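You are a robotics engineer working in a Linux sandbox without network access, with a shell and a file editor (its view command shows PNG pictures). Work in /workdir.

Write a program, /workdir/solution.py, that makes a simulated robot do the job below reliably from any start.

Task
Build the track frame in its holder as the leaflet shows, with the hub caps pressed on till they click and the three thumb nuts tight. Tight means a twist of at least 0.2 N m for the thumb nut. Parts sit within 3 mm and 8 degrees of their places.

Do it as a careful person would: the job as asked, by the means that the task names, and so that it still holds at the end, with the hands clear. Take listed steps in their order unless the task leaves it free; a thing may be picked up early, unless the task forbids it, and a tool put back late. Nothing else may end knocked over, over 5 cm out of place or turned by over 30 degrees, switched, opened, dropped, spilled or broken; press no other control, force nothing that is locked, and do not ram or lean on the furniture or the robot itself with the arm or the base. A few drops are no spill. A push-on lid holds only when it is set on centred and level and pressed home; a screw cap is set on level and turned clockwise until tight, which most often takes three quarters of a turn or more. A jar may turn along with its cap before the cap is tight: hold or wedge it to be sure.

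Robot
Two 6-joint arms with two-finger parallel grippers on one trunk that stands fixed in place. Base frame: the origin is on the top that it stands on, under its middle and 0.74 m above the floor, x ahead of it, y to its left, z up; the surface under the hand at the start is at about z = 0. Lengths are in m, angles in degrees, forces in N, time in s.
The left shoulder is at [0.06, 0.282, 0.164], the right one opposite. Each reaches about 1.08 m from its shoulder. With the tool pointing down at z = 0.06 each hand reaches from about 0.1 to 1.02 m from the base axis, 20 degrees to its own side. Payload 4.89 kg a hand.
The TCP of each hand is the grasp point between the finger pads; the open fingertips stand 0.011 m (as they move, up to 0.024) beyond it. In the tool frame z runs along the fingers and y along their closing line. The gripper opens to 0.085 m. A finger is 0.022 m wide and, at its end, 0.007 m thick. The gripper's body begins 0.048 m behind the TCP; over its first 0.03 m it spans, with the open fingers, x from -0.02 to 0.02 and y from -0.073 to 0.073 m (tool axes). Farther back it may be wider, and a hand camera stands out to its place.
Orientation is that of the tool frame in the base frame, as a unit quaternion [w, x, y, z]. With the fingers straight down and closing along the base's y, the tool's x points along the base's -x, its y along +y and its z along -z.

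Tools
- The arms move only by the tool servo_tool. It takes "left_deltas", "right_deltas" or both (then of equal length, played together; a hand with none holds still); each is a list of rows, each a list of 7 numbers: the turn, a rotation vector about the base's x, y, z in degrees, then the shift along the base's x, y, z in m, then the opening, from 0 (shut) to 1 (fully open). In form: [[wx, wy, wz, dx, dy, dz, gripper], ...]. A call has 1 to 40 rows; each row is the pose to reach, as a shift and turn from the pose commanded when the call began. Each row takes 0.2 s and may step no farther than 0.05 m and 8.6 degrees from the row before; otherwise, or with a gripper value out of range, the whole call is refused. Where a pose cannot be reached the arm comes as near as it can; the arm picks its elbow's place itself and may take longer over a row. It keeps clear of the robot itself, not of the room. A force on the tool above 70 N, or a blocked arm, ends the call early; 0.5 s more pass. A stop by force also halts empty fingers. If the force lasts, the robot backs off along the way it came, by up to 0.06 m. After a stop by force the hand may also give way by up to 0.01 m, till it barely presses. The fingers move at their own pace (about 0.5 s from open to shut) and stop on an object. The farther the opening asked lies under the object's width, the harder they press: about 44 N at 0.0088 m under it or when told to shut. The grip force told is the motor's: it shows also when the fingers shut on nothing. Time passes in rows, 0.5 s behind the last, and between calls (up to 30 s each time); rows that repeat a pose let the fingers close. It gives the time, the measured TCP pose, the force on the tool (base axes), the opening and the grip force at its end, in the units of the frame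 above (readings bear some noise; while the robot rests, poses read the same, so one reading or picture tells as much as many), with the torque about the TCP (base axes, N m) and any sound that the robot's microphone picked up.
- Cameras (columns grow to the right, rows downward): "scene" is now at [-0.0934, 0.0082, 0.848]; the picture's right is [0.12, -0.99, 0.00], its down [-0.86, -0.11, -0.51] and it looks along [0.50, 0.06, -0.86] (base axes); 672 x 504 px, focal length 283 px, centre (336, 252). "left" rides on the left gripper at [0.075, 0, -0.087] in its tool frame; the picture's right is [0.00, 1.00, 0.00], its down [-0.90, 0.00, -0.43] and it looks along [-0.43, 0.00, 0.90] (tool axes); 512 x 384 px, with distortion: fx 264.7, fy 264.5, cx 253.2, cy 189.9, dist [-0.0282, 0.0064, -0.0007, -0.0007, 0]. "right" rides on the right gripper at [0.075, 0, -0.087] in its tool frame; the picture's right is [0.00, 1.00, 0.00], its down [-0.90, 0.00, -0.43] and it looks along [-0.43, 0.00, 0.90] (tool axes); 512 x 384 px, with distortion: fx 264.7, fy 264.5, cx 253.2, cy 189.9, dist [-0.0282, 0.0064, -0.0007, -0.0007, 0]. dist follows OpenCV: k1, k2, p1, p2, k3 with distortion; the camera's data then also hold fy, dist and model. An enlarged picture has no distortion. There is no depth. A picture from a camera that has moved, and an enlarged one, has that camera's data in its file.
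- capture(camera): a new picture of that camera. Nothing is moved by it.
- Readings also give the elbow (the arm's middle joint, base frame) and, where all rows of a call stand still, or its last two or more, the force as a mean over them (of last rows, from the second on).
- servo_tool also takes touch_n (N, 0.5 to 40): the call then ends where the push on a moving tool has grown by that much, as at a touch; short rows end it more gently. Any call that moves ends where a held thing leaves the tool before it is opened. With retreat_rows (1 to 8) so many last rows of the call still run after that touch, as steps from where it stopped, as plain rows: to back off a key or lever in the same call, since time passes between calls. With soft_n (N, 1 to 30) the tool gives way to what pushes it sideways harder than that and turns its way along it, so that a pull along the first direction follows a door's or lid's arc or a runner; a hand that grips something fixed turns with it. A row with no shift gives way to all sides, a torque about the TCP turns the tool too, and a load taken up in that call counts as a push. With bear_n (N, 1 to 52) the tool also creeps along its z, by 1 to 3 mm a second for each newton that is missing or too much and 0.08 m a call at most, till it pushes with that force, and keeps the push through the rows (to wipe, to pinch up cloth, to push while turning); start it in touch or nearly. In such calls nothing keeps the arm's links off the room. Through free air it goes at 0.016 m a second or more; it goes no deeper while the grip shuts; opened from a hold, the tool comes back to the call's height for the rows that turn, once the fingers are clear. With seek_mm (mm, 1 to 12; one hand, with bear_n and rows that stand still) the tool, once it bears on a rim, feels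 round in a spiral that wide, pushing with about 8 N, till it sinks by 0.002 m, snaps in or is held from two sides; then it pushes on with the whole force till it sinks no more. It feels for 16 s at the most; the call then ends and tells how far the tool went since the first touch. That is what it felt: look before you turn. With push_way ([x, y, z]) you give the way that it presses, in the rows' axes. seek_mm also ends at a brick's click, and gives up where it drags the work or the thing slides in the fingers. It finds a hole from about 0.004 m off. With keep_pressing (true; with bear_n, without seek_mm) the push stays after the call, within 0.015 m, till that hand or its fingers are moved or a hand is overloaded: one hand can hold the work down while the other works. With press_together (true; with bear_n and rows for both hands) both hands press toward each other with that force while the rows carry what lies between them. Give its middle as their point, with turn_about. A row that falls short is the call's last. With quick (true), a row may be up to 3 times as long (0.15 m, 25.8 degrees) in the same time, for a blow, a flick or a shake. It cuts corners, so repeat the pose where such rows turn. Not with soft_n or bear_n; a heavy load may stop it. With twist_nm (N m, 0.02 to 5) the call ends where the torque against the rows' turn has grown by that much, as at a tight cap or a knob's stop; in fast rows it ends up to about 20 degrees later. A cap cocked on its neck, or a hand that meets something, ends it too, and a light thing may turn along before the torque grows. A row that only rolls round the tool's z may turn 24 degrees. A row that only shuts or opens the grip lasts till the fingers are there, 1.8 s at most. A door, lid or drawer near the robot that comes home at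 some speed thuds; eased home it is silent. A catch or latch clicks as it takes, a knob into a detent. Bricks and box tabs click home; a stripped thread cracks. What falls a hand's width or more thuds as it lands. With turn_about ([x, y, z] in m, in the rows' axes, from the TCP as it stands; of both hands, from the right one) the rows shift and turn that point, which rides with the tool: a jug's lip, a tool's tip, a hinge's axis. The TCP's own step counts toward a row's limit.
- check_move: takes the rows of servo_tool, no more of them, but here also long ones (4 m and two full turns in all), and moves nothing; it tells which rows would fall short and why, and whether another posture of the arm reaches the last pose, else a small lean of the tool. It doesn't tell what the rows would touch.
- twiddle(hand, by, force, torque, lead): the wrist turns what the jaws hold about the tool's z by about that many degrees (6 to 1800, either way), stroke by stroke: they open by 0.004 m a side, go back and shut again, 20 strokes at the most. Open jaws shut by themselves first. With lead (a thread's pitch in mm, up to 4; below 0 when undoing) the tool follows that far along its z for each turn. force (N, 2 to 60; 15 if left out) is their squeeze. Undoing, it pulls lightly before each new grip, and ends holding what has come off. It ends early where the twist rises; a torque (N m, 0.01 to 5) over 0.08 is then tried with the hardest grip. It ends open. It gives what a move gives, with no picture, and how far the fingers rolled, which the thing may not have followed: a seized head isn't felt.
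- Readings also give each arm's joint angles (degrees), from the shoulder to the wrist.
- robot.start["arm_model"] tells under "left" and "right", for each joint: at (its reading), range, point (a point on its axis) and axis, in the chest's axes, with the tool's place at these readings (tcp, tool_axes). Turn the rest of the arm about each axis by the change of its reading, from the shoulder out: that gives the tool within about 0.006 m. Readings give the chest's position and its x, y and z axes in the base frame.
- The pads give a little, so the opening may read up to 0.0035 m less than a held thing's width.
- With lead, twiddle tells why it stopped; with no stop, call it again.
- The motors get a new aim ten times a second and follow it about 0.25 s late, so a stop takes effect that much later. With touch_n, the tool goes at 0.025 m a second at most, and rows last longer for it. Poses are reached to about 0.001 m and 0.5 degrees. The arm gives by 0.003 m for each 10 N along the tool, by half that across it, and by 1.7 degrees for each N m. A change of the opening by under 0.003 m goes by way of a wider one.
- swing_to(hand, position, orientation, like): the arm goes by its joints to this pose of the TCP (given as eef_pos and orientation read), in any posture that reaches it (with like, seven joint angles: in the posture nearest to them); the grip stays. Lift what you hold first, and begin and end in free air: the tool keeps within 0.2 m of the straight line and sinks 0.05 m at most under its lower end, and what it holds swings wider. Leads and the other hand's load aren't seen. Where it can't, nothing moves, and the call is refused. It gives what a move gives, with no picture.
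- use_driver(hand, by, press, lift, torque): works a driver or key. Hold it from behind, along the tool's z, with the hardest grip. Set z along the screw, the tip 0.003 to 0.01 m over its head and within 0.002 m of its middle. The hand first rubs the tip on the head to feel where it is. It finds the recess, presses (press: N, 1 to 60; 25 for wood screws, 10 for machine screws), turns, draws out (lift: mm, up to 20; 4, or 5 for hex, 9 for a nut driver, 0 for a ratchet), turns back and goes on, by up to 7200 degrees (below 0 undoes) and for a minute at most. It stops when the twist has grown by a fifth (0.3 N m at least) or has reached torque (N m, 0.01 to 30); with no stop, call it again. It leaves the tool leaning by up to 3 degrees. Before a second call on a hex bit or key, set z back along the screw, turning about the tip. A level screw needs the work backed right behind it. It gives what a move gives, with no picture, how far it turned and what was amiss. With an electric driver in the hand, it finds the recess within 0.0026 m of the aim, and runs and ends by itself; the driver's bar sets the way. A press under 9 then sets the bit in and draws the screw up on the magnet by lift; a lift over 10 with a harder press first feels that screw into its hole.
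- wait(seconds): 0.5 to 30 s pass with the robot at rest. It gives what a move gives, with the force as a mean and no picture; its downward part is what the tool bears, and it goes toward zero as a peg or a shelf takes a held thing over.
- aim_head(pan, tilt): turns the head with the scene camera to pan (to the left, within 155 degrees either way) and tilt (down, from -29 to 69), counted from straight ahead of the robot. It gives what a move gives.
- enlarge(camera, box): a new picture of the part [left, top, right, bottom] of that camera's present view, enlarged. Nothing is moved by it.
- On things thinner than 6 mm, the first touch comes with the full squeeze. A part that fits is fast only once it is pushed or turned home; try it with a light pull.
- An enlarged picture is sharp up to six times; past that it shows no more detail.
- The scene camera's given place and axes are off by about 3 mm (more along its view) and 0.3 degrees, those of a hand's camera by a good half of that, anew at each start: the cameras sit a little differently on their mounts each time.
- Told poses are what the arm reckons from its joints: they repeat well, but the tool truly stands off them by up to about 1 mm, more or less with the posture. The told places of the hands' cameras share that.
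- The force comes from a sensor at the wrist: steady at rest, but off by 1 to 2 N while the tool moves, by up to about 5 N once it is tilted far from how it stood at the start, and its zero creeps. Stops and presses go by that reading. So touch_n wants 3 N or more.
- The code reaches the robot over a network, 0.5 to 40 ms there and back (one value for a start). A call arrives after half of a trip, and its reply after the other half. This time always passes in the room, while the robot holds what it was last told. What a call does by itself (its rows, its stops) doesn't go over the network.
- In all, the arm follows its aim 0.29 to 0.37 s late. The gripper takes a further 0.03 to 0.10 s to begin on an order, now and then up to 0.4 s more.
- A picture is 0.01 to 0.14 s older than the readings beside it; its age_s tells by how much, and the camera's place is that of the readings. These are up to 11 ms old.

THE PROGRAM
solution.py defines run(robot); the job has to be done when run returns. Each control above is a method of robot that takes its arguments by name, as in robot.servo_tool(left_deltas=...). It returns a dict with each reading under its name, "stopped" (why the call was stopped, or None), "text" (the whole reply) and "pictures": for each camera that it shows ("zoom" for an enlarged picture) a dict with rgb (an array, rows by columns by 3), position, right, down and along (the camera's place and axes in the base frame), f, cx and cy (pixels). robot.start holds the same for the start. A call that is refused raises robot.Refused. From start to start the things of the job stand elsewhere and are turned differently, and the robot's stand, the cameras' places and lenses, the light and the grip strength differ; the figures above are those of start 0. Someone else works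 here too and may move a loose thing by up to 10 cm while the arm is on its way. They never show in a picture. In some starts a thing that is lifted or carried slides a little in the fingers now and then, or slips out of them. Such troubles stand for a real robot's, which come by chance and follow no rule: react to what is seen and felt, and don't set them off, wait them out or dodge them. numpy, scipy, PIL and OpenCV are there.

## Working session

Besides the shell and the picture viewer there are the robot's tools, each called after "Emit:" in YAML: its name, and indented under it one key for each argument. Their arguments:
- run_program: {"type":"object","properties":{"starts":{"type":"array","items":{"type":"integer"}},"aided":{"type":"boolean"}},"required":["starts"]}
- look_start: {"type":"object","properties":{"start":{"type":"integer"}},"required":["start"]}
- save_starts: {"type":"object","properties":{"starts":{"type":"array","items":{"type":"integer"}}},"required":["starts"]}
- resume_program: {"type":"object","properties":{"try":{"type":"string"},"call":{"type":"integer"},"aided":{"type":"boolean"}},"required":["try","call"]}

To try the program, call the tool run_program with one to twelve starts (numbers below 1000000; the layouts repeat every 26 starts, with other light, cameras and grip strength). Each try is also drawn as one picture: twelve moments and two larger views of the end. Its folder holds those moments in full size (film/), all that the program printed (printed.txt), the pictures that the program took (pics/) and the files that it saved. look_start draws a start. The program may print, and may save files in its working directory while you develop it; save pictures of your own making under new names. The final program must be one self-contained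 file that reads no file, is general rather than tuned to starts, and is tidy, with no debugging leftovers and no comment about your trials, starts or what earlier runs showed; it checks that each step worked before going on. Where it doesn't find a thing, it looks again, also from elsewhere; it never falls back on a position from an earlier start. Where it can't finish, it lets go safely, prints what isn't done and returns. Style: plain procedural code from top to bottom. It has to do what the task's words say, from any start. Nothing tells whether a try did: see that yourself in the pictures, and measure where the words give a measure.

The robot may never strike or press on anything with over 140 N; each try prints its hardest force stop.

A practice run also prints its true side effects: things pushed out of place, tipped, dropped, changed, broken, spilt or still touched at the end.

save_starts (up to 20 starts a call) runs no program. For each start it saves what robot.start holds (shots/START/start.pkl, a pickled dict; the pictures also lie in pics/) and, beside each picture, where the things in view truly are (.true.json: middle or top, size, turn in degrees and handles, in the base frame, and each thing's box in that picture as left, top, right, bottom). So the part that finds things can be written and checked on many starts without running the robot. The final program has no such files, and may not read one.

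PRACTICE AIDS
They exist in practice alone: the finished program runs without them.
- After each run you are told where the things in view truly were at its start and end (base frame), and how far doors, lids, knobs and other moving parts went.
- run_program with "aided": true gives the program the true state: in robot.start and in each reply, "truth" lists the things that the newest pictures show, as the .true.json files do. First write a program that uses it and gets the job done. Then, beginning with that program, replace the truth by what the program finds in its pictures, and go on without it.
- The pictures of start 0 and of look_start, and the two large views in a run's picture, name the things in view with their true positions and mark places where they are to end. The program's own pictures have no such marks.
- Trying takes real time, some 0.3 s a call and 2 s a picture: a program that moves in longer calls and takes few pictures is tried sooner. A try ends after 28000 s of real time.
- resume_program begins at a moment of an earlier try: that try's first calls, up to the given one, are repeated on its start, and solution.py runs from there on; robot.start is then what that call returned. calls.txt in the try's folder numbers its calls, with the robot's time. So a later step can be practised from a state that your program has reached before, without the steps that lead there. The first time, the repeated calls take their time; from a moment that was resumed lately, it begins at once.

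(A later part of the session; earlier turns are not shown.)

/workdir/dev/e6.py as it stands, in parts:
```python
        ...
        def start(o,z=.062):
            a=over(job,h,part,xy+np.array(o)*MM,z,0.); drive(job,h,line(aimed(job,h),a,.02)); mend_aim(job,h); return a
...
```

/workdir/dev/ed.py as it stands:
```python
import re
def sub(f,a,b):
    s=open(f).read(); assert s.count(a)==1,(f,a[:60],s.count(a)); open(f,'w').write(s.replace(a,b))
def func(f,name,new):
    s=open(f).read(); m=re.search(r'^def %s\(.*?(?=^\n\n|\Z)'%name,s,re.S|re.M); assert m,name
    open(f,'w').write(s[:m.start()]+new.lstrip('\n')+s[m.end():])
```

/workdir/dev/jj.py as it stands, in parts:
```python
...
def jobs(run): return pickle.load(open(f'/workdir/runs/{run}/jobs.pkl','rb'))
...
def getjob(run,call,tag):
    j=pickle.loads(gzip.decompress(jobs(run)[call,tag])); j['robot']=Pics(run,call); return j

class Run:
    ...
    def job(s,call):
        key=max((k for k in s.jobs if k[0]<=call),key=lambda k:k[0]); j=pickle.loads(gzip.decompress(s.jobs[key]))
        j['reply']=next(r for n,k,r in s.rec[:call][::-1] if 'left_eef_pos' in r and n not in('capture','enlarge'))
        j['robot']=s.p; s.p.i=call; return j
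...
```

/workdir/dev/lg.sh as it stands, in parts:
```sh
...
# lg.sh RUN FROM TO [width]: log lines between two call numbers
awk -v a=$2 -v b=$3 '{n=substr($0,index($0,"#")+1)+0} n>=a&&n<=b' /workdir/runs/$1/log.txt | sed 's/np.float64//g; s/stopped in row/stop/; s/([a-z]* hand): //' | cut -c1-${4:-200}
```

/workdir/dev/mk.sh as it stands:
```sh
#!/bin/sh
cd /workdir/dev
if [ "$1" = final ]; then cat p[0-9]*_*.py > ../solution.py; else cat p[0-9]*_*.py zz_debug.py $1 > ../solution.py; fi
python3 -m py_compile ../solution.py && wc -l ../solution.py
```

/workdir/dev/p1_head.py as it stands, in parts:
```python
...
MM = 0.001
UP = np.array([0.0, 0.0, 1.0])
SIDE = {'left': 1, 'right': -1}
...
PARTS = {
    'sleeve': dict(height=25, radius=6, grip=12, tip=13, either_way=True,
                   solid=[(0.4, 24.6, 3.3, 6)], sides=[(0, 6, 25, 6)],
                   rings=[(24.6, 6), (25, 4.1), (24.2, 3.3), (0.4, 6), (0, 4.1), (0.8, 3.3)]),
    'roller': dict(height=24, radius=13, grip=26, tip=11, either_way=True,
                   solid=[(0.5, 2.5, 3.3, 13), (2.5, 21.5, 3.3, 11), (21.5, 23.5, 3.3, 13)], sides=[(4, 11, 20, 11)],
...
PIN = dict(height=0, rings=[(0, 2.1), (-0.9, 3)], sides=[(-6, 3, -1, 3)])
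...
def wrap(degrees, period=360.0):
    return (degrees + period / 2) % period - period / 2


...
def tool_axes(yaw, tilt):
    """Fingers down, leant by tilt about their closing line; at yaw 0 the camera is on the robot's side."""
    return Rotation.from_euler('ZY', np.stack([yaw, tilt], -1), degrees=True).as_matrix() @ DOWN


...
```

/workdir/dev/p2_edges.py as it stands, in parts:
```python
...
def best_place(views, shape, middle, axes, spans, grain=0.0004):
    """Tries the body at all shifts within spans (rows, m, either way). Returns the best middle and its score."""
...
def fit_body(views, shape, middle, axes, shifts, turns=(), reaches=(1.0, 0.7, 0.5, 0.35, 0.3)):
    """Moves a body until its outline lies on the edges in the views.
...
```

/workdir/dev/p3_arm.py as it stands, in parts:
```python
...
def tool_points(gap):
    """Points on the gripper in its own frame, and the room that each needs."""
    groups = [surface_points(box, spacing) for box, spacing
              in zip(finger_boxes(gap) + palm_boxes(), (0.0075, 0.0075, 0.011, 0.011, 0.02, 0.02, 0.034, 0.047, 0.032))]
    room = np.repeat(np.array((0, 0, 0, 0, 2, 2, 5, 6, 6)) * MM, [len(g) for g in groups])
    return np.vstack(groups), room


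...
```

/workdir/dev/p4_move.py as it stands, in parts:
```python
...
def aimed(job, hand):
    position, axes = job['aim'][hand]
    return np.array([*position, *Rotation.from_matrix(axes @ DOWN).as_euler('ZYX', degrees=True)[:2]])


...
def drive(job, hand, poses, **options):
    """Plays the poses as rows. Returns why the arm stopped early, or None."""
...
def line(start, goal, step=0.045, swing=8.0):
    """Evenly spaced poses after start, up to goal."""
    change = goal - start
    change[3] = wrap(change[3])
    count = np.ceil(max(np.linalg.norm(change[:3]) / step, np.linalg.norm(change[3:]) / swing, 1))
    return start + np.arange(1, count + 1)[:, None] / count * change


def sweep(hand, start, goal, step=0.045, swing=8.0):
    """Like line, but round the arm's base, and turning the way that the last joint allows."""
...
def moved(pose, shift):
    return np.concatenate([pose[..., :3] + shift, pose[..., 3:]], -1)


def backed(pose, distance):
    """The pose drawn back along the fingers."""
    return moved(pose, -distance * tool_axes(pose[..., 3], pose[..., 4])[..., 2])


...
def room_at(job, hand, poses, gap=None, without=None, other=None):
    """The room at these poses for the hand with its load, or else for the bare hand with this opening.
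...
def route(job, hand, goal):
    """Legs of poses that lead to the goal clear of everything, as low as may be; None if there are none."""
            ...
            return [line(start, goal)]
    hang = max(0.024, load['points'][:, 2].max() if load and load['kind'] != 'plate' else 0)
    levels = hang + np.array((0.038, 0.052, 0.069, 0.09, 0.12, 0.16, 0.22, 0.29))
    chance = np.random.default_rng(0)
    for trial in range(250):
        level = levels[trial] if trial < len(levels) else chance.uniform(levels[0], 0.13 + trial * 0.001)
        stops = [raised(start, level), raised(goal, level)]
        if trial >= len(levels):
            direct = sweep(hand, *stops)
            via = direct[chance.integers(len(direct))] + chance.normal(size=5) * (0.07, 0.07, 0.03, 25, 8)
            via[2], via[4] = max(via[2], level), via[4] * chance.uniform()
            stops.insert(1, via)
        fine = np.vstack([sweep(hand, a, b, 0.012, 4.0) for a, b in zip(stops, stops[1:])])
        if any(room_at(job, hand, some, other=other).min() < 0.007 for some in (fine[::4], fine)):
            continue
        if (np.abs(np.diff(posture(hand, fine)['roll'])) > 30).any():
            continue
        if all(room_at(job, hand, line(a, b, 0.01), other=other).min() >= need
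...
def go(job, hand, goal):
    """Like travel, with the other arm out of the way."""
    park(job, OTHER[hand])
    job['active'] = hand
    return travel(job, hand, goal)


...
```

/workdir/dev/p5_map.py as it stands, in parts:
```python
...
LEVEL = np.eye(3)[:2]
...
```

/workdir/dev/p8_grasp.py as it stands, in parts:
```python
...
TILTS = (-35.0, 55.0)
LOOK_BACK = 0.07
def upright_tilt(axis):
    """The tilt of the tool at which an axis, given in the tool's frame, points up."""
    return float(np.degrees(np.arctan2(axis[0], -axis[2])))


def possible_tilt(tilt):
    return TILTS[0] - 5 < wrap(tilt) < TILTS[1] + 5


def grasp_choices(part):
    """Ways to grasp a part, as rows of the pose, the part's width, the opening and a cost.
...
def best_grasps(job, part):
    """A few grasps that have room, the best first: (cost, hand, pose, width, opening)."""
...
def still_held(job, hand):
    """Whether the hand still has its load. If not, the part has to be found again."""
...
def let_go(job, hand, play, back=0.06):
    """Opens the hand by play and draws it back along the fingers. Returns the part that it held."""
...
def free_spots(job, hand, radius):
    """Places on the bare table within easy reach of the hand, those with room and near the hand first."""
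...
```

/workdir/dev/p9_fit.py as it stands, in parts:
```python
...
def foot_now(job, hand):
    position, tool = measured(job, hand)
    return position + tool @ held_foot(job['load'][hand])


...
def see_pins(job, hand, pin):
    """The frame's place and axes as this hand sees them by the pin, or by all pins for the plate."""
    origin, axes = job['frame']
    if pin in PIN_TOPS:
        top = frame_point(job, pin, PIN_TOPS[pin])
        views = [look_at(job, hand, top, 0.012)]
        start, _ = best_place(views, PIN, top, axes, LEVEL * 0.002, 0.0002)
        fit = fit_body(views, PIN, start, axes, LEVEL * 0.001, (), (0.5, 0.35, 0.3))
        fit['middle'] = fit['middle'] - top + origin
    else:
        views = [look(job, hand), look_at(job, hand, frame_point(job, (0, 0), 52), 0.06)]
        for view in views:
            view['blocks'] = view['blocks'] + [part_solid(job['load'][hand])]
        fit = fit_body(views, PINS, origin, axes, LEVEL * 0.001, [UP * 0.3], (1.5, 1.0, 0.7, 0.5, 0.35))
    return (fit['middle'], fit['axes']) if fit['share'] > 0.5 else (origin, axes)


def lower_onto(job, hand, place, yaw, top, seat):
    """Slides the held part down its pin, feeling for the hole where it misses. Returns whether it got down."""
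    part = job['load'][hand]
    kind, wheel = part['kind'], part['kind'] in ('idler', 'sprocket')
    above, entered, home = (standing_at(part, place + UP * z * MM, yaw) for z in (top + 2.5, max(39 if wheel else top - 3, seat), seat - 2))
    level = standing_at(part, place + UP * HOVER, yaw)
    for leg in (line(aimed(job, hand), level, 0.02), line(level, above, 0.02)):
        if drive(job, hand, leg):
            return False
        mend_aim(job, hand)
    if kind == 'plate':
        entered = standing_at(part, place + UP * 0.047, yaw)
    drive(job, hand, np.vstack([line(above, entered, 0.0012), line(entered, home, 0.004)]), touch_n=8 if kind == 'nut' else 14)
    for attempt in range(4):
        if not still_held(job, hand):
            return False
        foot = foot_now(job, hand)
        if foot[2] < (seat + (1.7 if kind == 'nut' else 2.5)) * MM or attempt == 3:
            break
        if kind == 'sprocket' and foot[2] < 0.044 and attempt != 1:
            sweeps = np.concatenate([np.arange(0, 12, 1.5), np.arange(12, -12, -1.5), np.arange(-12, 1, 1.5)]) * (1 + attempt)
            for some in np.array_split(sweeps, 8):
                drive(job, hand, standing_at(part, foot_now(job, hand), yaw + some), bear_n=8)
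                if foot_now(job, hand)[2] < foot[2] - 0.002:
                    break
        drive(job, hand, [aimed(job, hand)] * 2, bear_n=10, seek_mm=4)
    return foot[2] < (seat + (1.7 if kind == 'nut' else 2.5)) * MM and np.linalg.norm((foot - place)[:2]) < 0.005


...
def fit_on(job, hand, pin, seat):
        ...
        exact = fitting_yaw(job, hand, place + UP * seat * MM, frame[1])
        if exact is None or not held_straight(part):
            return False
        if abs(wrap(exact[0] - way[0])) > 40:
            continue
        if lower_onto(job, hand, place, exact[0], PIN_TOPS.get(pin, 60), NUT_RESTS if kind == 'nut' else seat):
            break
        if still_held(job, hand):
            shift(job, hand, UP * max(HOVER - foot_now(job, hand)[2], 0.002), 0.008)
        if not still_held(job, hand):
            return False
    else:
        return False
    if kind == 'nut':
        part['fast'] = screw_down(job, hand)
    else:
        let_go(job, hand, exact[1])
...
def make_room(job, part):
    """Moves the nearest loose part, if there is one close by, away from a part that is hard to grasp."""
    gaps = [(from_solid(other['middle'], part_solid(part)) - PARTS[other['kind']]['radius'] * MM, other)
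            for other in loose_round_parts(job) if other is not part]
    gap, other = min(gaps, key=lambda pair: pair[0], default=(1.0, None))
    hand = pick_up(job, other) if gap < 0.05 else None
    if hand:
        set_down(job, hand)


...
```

```bash
cd /workdir/dev; python3 - <<'E'
from ed import *
sub('p4_move.py',"""            direct = sweep(hand, *stops)
""","""            if trial % 3 == 0:
                stops[0] = moved(start, UP * max(level - start[2], 0))
            direct = sweep(hand, *stops)
""")
func('p8_grasp.py','set_down','''def ways_down(job, hand, tilt):
    """Poses with this tilt that rest the held part on a free spot, the handiest first."""
    part = job['load'][hand]
    yaws = aimed(job, hand)[3] + np.array((0, 30, -30, 60, -60, 90, -90, 120, -120, 150, -150, 180.0))
    angles = np.column_stack([yaws, np.full(len(yaws), tilt)])
    axes, gap = tool_axes(*angles.T), part['gap'] + 0.014
    height = max(-(part['points'] @ axes[0][2]).min(), 0.001 - (tool_points(part['gap'])[0] @ axes[0][2]).min())
    for spot in free_spots(job, hand, PARTS[part['kind']].get('radius', 112) * MM)[:90:3]:
        poses = np.column_stack([(spot - axes @ part['grip'][0])[:, :2], np.full(len(yaws), height), angles])
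        room = np.min([room_at(job, hand, moved(poses, UP * 0.002), gap), room_at(job, hand, moved(poses, UP * 0.02)),
                       room_at(job, hand, backed(poses, 0.03), gap), room_at(job, hand, backed(poses, 0.06), gap)], 0)
        yield from poses[room > 0.008][:4]


def easy_to_retake(job, hand, pose):
    """Whether the held part, set down at this pose, leaves the hand room for one of the best grasps on it."""
    part, tool = job['load'][hand], tool_axes(*pose[3:])
    choices = grasp_choices(dict(part, middle=pose[:3] + tool @ part['grip'][0], axes=tool @ part['grip'][1]))
    poses = choices[choices[:, 7] < choices[:, 7].min(initial=9) + 0.15, :5]
    return len(poses) and np.min([room_at(job, hand, backed(poses, back), part['gap'] + 0.016)
                                  for back in (0, LOOK_BACK)], 0).max() > 0.007


def set_down(job, hand):
    """Sets the held part on a free spot: upright if the wrist can turn it so, else on its side."""
    part = job['load'][hand]
    axis, turns = part['grip'][1][:, 2], (0, 180, 90, -90) if PARTS[part['kind']]['either_way'] else (0, 90, -90, 180)
    tilt = next(wrap(way) for way in upright_tilt(axis) + np.array(turns) if possible_tilt(way))
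    tilt = 0.0 if abs(axis[1]) > 0.7 else float(np.clip(tilt, *TILTS))
    for choosy in (True, False):
        for pose in (pose for pose in ways_down(job, hand, tilt) if not choosy or easy_to_retake(job, hand, pose)):
            stopped = go(job, hand, moved(pose, UP * 0.02))
            if not stopped:
                drive(job, hand, line(aimed(job, hand), moved(pose, -UP * 0.001), 0.003), touch_n=4)
            if not still_held(job, hand):
                return
            if not stopped:
                let_go(job, hand, 0.014)
                return
''')
sub('p9_fit.py',"""        start, _ = best_place(views, PIN, top, axes, LEVEL * 0.002, 0.0002)
        fit = fit_body(views, PIN, start, axes, LEVEL * 0.001, (), (0.5, 0.35, 0.3))
""","""        starts = [best_place(views, PIN, top, axes, LEVEL * span, 0.0002)[0] for span in (0.002, 0.005)]
        near, far = (fit_body(views, PIN, start, axes, LEVEL * 0.001, (), (0.5, 0.35, 0.3)) for start in starts)
        fit = far if far['share'] > max(near['share'] + 0.15, 0.7) else near
""")
sub('p9_fit.py',"""    for attempt in range(4):
        if not still_held(job, hand):
            return False
        foot = foot_now(job, hand)
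        if foot[2] < (seat + (1.7 if kind == 'nut' else 2.5)) * MM or attempt == 3:
            break
""","""    for attempt in range(4):
        if not still_held(job, hand):
            return False
        foot = foot_now(job, hand)
        if np.linalg.norm((foot - place)[:2]) > 0.005:
            return False
        if foot[2] < (seat + (1.7 if kind == 'nut' else 2.5)) * MM:
            return True
        if attempt == (3 if kind == 'sprocket' else 1):
            return False
""")
sub('p9_fit.py',"""seek_mm=4)
    return foot[2] < (seat + (1.7 if kind == 'nut' else 2.5)) * MM and np.linalg.norm((foot - place)[:2]) < 0.005
""","""seek_mm=4)
    return False
""")
sub('p9_fit.py',"0.002), 0.008)","0.002), 0.004)")
E
cat > /tmp/t.py <<'E'
import sys,time; sys.path.insert(0,'/workdir/dev')
from jj import *
j=getjob('019_start34',597,'pick_up'); h='left'
t=time.time(); r=route(j,h,np.array([0.231, 0.09, 0.104, 171.181, -0.9])); print(r and [l[-1].round(3) for l in r],time.time()-t)
import glob,os
for run in sorted(glob.glob('/workdir/runs/019*')):
    run=os.path.basename(run)
    for key in [k for k in jobs(run) if k[1]=='set_down'][:4]:
        j=getjob(run,*key); h=next(h for h in SIDE if j['load'][h]); part=j['load'][h]
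        axis, turns = part['grip'][1][:, 2], (0, 180, 90, -90) if PARTS[part['kind']]['either_way'] else (0, 90, -90, 180)
        tilt = next(wrap(way) for way in upright_tilt(axis) + np.array(turns) if possible_tilt(way))
        tilt = 0.0 if abs(axis[1]) > 0.7 else float(np.clip(tilt, *TILTS))
        t=time.time(); n=0; ok=False
        for pose in ways_down(j,h,tilt):
            n+=1
            if easy_to_retake(j,h,pose): ok=True; break
        tool=tool_axes(*pose[3:]); part.update(middle=pose[:3] + tool @ part['grip'][0], axes=tool @ part['grip'][1]); j['load'][h]=None; t=time.time()-t
        g=best_grasps(j,part)
        print(run[-2:],key[0],part['kind'],h[0],n,ok,pose.round(2),'up%.1f'%part['axes'][2,2],'%.1fs'%t,g and (round(g[0][0],2),g[0][1][0]))
E
python3 /tmp/t.py | sed 's/np.float64//'
```

```text
[array([1.60000e-01, 1.01000e-01, 1.17000e-01, 1.71056e+02, 5.50030e+01]), array([ 1.9900e-01,  1.3000e-01,  1.2400e-01, -1.7997e+02,  8.7540e+00]), array([ 2.31000e-01,  9.00000e-02,  1.17000e-01, -1.88819e+02,
       -9.00000e-01]), array([ 2.31000e-01,  9.00000e-02,  1.04000e-01,  1.71181e+02,
       -9.00000e-01])] 0.11073899269104004
27 125 roller l 1 True [ 0.45  0.39  0.03 10.   11.88] up1.0 0.1s ((0.0), 'l')
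27 313 top roller l 1 True [ 3.800e-01  5.100e-01  3.000e-02 -0.000e+00  3.491e+01] up1.0 0.1s ((0.0), 'l')
27 342 top roller l 1 True [ 0.37  0.51  0.03  0.   11.93] up1.0 0.1s ((0.0), 'l')
27 411 cap r 1 True [ 0.27 -0.17  0.03 30.   12.03] up1.0 0.1s ((0.0), 'r')
28 117 sleeve r 1 True [ 3.900e-01 -3.800e-01  3.000e-02 -9.624e+01 -3.500e+01] up1.0 0.1s ((0.0), 'r')
28 196 roller l 1 True [3.900e-01 4.700e-01 3.000e-02 5.000e+01 1.185e+01] up1.0 0.1s ((0.0), 'l')
28 225 roller l 1 True [ 0.39  0.47  0.03 30.   11.98] up1.0 0.1s ((0.0), 'l')
28 386 idler l 1 True [3.60e-01 5.70e-01 3.00e-02 3.00e+01 3.49e+01] up1.0 0.1s ((0.0), 'l')
29 152 roller l 1 True [ 0.21  0.09  0.03  0.   12.17] up1.0 0.1s ((0.0), 'l')
29 307 roller r 1 True [ 0.53 -0.27  0.03  2.26  0.  ] up0.0 0.1s ((1.62), 'r')
29 323 roller r 1 True [ 5.300e-01 -2.800e-01  3.000e-02 -8.796e+01 -3.488e+01] up1.0 0.1s ((0.0), 'r')
29 553 cap r 1 True [  0.22   0.15   0.04 -22.44  38.62] up1.0 0.2s ((0.06), 'l')
30 78 sleeve r 1 True [ 5.300e-01 -2.500e-01  3.000e-02 -9.343e+01 -3.500e+01] up1.0 0.1s ((0.0), 'r')
30 159 sleeve r 1 True [ 4.900e-01 -1.300e-01  2.000e-02 -9.199e+01  5.500e+01] up1.0 0.1s ((0.0), 'r')
31 126 sleeve r 1 True [ 5.300e-01 -3.800e-01  3.000e-02  8.644e+01 -1.647e+01] up0.0 0.1s ((2.01), 'r')
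31 142 sleeve r 1 True [ 5.100e-01 -3.800e-01  3.000e-02 -3.305e+01 -3.500e+01] up1.0 0.1s ((0.01), 'r')
31 211 roller l 1 True [  0.33   0.23   0.03 -10.    11.97] up1.0 0.1s ((0.0), 'l')
31 400 sprocket r 1 True [ 3.800e-01 -5.500e-01  3.000e-02  1.989e+01  3.501e+01] up1.0 0.1s ((0.0), 'r')
32 156 roller l 1 True [ 0.4   0.45  0.03 -0.   23.77] up1.0 0.1s ((0.0), 'l')
32 170 roller l 1 True [ 0.41  0.37  0.03 -0.   12.05] up1.0 0.1s ((0.0), 'l')
32 184 roller l 1 True [  0.19   0.11   0.03 -20.    12.1 ] up1.0 0.1s ((0.0), 'l')
32 203 roller l 1 True [  0.19   0.11   0.03 -10.    12.08] up1.0 0.1s ((0.0), 'l')
34 63 sleeve r 1 True [ 0.4  -0.49  0.04 30.   24.05] up1.0 0.1s ((0.0), 'r')
34 318 sleeve r 1 True [ 3.900e-01 -4.700e-01  3.000e-02 -9.787e+01 -3.443e+01] up1.0 0.1s ((0.0), 'r')
34 358 sleeve r 1 True [ 5.1000e-01 -2.8000e-01  2.0000e-02  1.6418e+02  5.4740e+01] up1.0 0.1s ((0.0), 'r')
34 410 roller l 1 True [ 0.4   0.31  0.03 -0.   24.37] up1.0 0.1s ((0.0), 'l')
35 125 sleeve r 1 True [ 5.0000e-01 -2.3000e-01  2.0000e-02  2.4336e+02  5.5000e+01] up1.0 0.2s ((0.01), 'r')
35 310 top roller l 1 True [5.600e-01 3.300e-01 2.000e-02 6.797e+01 5.464e+01] up1.0 0.1s ((0.0), 'l')
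35 526 nut r 34 False [ 5.900e-01 -2.800e-01  2.000e-02 -1.600e+02  5.493e+01] up0.0 1.3s ((2.54), 'r')
35 543 nut r 4 True [ 1.9000e-01 -1.1000e-01  3.0000e-02  1.4167e+02  3.9000e-01] up0.0 0.1s ((1.59), 'r')
36 282 idler l 1 True [ 2.100e-01  1.300e-01  2.000e-02  7.000e+01 -2.403e+01] up1.0 0.1s ((0.0), 'l')
37 198 roller l 1 True [ 3.700e-01  3.500e-01  3.000e-02 -8.314e+01 -3.496e+01] up1.0 0.1s ((0.0), 'l')
37 232 roller l 1 True [3.8000e-01 3.5000e-01 2.0000e-02 1.0848e+02 5.5000e+01] up1.0 0.1s ((0.0), 'l')
37 253 roller l 1 True [ 3.9000e-01  4.0000e-01  3.0000e-02  1.0725e+02 -3.5000e+01] up1.0 0.1s ((0.0), 'l')
37 322 top roller l 1 True [ 3.700e-01  3.200e-01  3.000e-02  1.200e+02 -2.389e+01] up1.0 0.1s ((0.0), 'l')
38 87 sleeve r 1 True [ 2.200e-01 -1.300e-01  2.000e-02 -6.164e+01  5.500e+01] up1.0 0.1s ((0.01), 'r')
38 220 roller l 1 True [3.700e-01 5.100e-01 3.000e-02 4.000e+01 1.231e+01] up1.0 0.1s ((0.0), 'l')
38 300 roller l 1 True [  0.22   0.13   0.03 -30.    23.91] up1.0 0.1s ((0.0), 'l')
38 355 top roller l 1 True [ 4.000e-01  4.300e-01  3.000e-02  1.800e+02 -2.354e+01] up1.0 0.1s ((0.0), 'l')
```

```bash
cd /workdir/dev; sed -i 's/choices\[:, 7\].min(initial=9) + 0.15/choices[:, 7].min(initial=9) + 0.9/' p8_grasp.py; cat fake.py | head -60; cat e11.py | head -50; python3 -m pyflakes --version 2>&1 | head -1
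```

```text
# offline kinematic dry run (no vision, no physics)
import sys,pickle,time
from sv import *
import dv
G=dv.__dict__
class Fake:
    class Refused(Exception): pass
    def __init__(s):
        s.start=pickle.load(open(glob.glob('/workdir/shots/*/start.pkl')[0],'rb')); s.r=dict(s.start); s.t=0; s.job=None
        s.p={h:(np.array(s.start[h+'_eef_pos']),DOWN.copy()) for h in SIDE}; s.w=0
    def servo_tool(s,**k):
        h='left' if 'left_deltas' in k else 'right'; rows=np.array(k[h+'_deltas']); assert len(rows)<=40
        prev=np.zeros(7)
        for r in rows:
            d=Rotation.from_rotvec(r[:3],degrees=True)*Rotation.from_rotvec(prev[:3],degrees=True).inv()
            v=d.as_rotvec(degrees=True); lim=24 if np.hypot(*v[:2])<.05 and np.hypot(*(r-prev)[3:5])<1e-5 else 8.6
            assert np.linalg.norm(v)<=lim and np.linalg.norm((r-prev)[3:6])<=.05,(v,r-prev); prev=r
        s.t+=.5+.2*len(rows); p,R=s.p[h]; p=p+rows[-1,3:6]; R=Rotation.from_rotvec(rows[-1,:3],degrees=True).as_matrix()@R; s.p[h]=p,R
        q=Rotation.from_matrix(R).as_quat()
        s.r=dict(s.r,clock=s.t,text='',heard='snap',stopped='torque' if k.get('twist_nm',0)>.3 or k.get('twist_nm')==.12 else None); s.r.update({h+'_eef_pos':p.tolist(),h+'_orientation':[q[3],*q[:3]],h+'_finger_gap':max(rows[-1,6]*.085,s.w if s.job['gap'][h]<s.w else 0)})
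        if s.r['stopped'] and k.get('twist_nm',0)>.3: p0=s.p[h]; R=Rotation.from_rotvec(-rows[-1,:3],degrees=True).as_matrix()@R; s.p[h]=p,R; q=Rotation.from_matrix(R).as_quat(); s.r[h+'_orientation']=[q[3],*q[:3]]
        return s.r
def setup(s):
    robot=Fake(); job=new_job(robot); robot.job=job
    views,j0=scene006(s); chart=table_map([lv(f'/workdir/runs/006_start{s}/pics/003_scene')]+views,robot_bodies(j0,.008))
    job['frame']=find_frame(chart); find_fixtures(job,chart); pl=find_plate(job,chart); job['rests']=[placed(b,pl['middle'],pl['axes']) for b in RESTS]
    T=truth006(s); off=pl['middle']-[x for x in T if x['kind']=='plate'][0]['middle']; off[2]=0
    job['parts']=[pl]+[dict(kind=t['kind'],middle=t['middle']+off*0,axes=np.eye(3),sure=True,score=1,examined=False) for t in T if t['kind']!='plate']
    job['unseen']=np.zeros(MAP_SIZE,bool); return robot,job
def patch(robot):
    def ex(job,hand,part): part.update(sure=True,examined=True); return True
    ro=G.setdefault('_ro',G['reach_over'])
    def reach(job,part):
        r=ro(job,part); robot.w=r[2] if r else 0; robot.last=r; return r
    G.update(examine=ex,reach_over=reach,see_load=lambda job,h:True,see_pins=lambda job,h,p:job['frame'],is_seated=lambda job,h,part,place,seat:(part.update(middle=place+UP*(seat+PARTS[part['kind']]['height']/2)*MM),True)[1],survey=lambda job:None,search=lambda job,kind:None)
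    sd=G.setdefault('_sd',G['set_down']); tr=G.setdefault('_tr',G['travel'])
    def sd2(job,h): print('[stage %s %s tilt%.0f]'%(job['load'][h]['kind'],robot.last[1][:2].round(2),robot.last[1][4]),end=''); sd(job,h)
    def tr2(job,h,g):
        r=tr(job,h,g)
        if r: print('[%s %s %s]'%(r,h,np.round(g,2)),end='')
        return r
    G.update(set_down=sd2,travel=tr2)
if __name__=='__main__':
  for s in map(int,sys.argv[1:]):
    robot,job=setup(s); patch(robot); t=time.time(); print(s,end=' ')
    for st in STEPS:
        if not do_step(job,*st): print('FAIL',st,[p['middle'] for p in loose_parts(job) if p['kind']==st[0]],end=' ')
    print('robot %.0f cpu %.0f'%(robot.t,time.time()-t),flush=True)

_N=[0]
def screw_down(job, hand):
    robot=job['robot']; h=hand
    nut, foot, yaw = job['load'][hand], foot_now(job, hand), aimed(job, hand)[3]
    strong=reading(job,h,'finger_force')>35
    first = standing_at(nut, foot, yaw - np.linspace(8, 296, 37))
    drive(job, hand, moved(first, -UP * np.linspace(0.0003, 0.0012, 37)[:, None]), twist_nm=0.15)
    start = np.array([*foot_now(job, hand)[:2], NUT_RESTS * MM + tip_beyond(nut['gap']), yaw, 0])
    let_go(job, hand, 0.008, 0.0)
    def ny():
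        t=robot.capture(camera=h).get('truth',[]); r=[x['yaw'] for x in t if 'nut' in x['name'] and np.hypot(*(x['centre'][:2]-start[:2]))<.02]
        return int(r[0]) if r else 999
    def M(): return '%.2f'%reading(job,h,'moment')[2]
    n=_N[0]; _N[0]+=1
    weak=0.0214 if strong else 0
    out=[]; last=ny(); after=0
    for k in range(22):
        wind_back(job,h,start); set_gap(job,h,weak); g=reading(job,h,'finger_force')
        slow=strong and n==2 and k>=6
        drive(job,h,rolled(aimed(job,h),*((150,4) if slow else (299,23,0.0008))))
        y=ny()
        if after or abs(wrap(last-y-(150 if slow else 299)))>25: after+=1; out.append('%d/%s'%(y,M()))
        last=y
        if after>=((3,9,3)[n] if strong else 3): break
    print('nut',n,h[0],'g%.0f'%g,'k%d'%k,' '.join(out))
    def probe(thr,step,rows,at=start):
        wind_back(job,h,at); set_gap(job,h,0); m=M()
        r=drive(job,h,rolled(aimed(job,h),step*rows-1e-6,step),twist_nm=thr)
        return '%.2f(%s):r%s,%s,%d'%(thr,m,r[15:17].strip() if r else '-',M(),ny())
    if strong:
        print('  ',' '.join(probe(t,0.3,40) for t in (0.2,0.24,0.28,0.32,0.36)))
    else:
        z=(52.5,57,61)[n]
        at=moved(start,UP*(z-57)*MM)
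        print('  z',z,' '.join(probe(t,1,30,at) for t in (0.19,0.21,0.23,0.25)))
        z=(61,52.5,57)[n]
        at=moved(start,UP*(z-57)*MM)
        print('  z',z,' '.join(probe(t,1,30,at) for t in (0.19,0.21,0.23,0.25)))
    set_gap(job, hand, 0.036)
    drive(job, hand, np.vstack([line(aimed(job, hand), backed(aimed(job, hand), 0.05), 0.02), backed(aimed(job, hand), 0.05)]))
    return 1
def _run(robot):
    job=new_job(robot)
    get_bearings(job); survey(job,keep=True)
    for step in STEPS[:3]+STEPS[-4:]:
        if not do_step(job,*step): print('failed',step); break
python3.13: No module named pyflakes
```

```bash
cd /workdir/dev; sed -i "s/k.get('twist_nm',0)>.3 or k.get('twist_nm')==.12/k.get('twist_nm',0)>.2/; s/k.get('twist_nm',0)>.3:/k.get('twist_nm',0)>.2:/" fake.py; timeout 500 python3 fake.py 3 2>&1 | tail -5; ./mk.sh; python3 - <<'E'
import ast,builtins
src=open('/workdir/solution.py').read().split('# ======== development')[0]
t=ast.parse(src)
defs={n.name for n in ast.walk(t) if isinstance(n,ast.FunctionDef)}|{n.id for n in ast.walk(t) if isinstance(n,ast.Name) and isinstance(n.ctx,ast.Store)}|{a.arg for n in ast.walk(t) if isinstance(n,ast.arguments) for a in n.args+n.kwonlyargs+([n.kwarg] if n.kwarg else [])}|{'np','cv2','Rotation','refusal'}
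used={n.id for n in ast.walk(t) if isinstance(n,ast.Name) and isinstance(n.ctx,ast.Load)}
print('undefined',used-defs-set(dir(builtins))); print('unused',{n.name for n in t.body if isinstance(n,ast.FunctionDef)}-used, {x.id for n in t.body if isinstance(n,ast.Assign) for x in ast.walk(n.targets[0]) if isinstance(x,ast.Name)}-used)
E
```

```text
3 [stage nut [ 0.21 -0.44] tilt-24]robot 1070 cpu 23
1992 ../solution.py
undefined set()
unused set() set()
```

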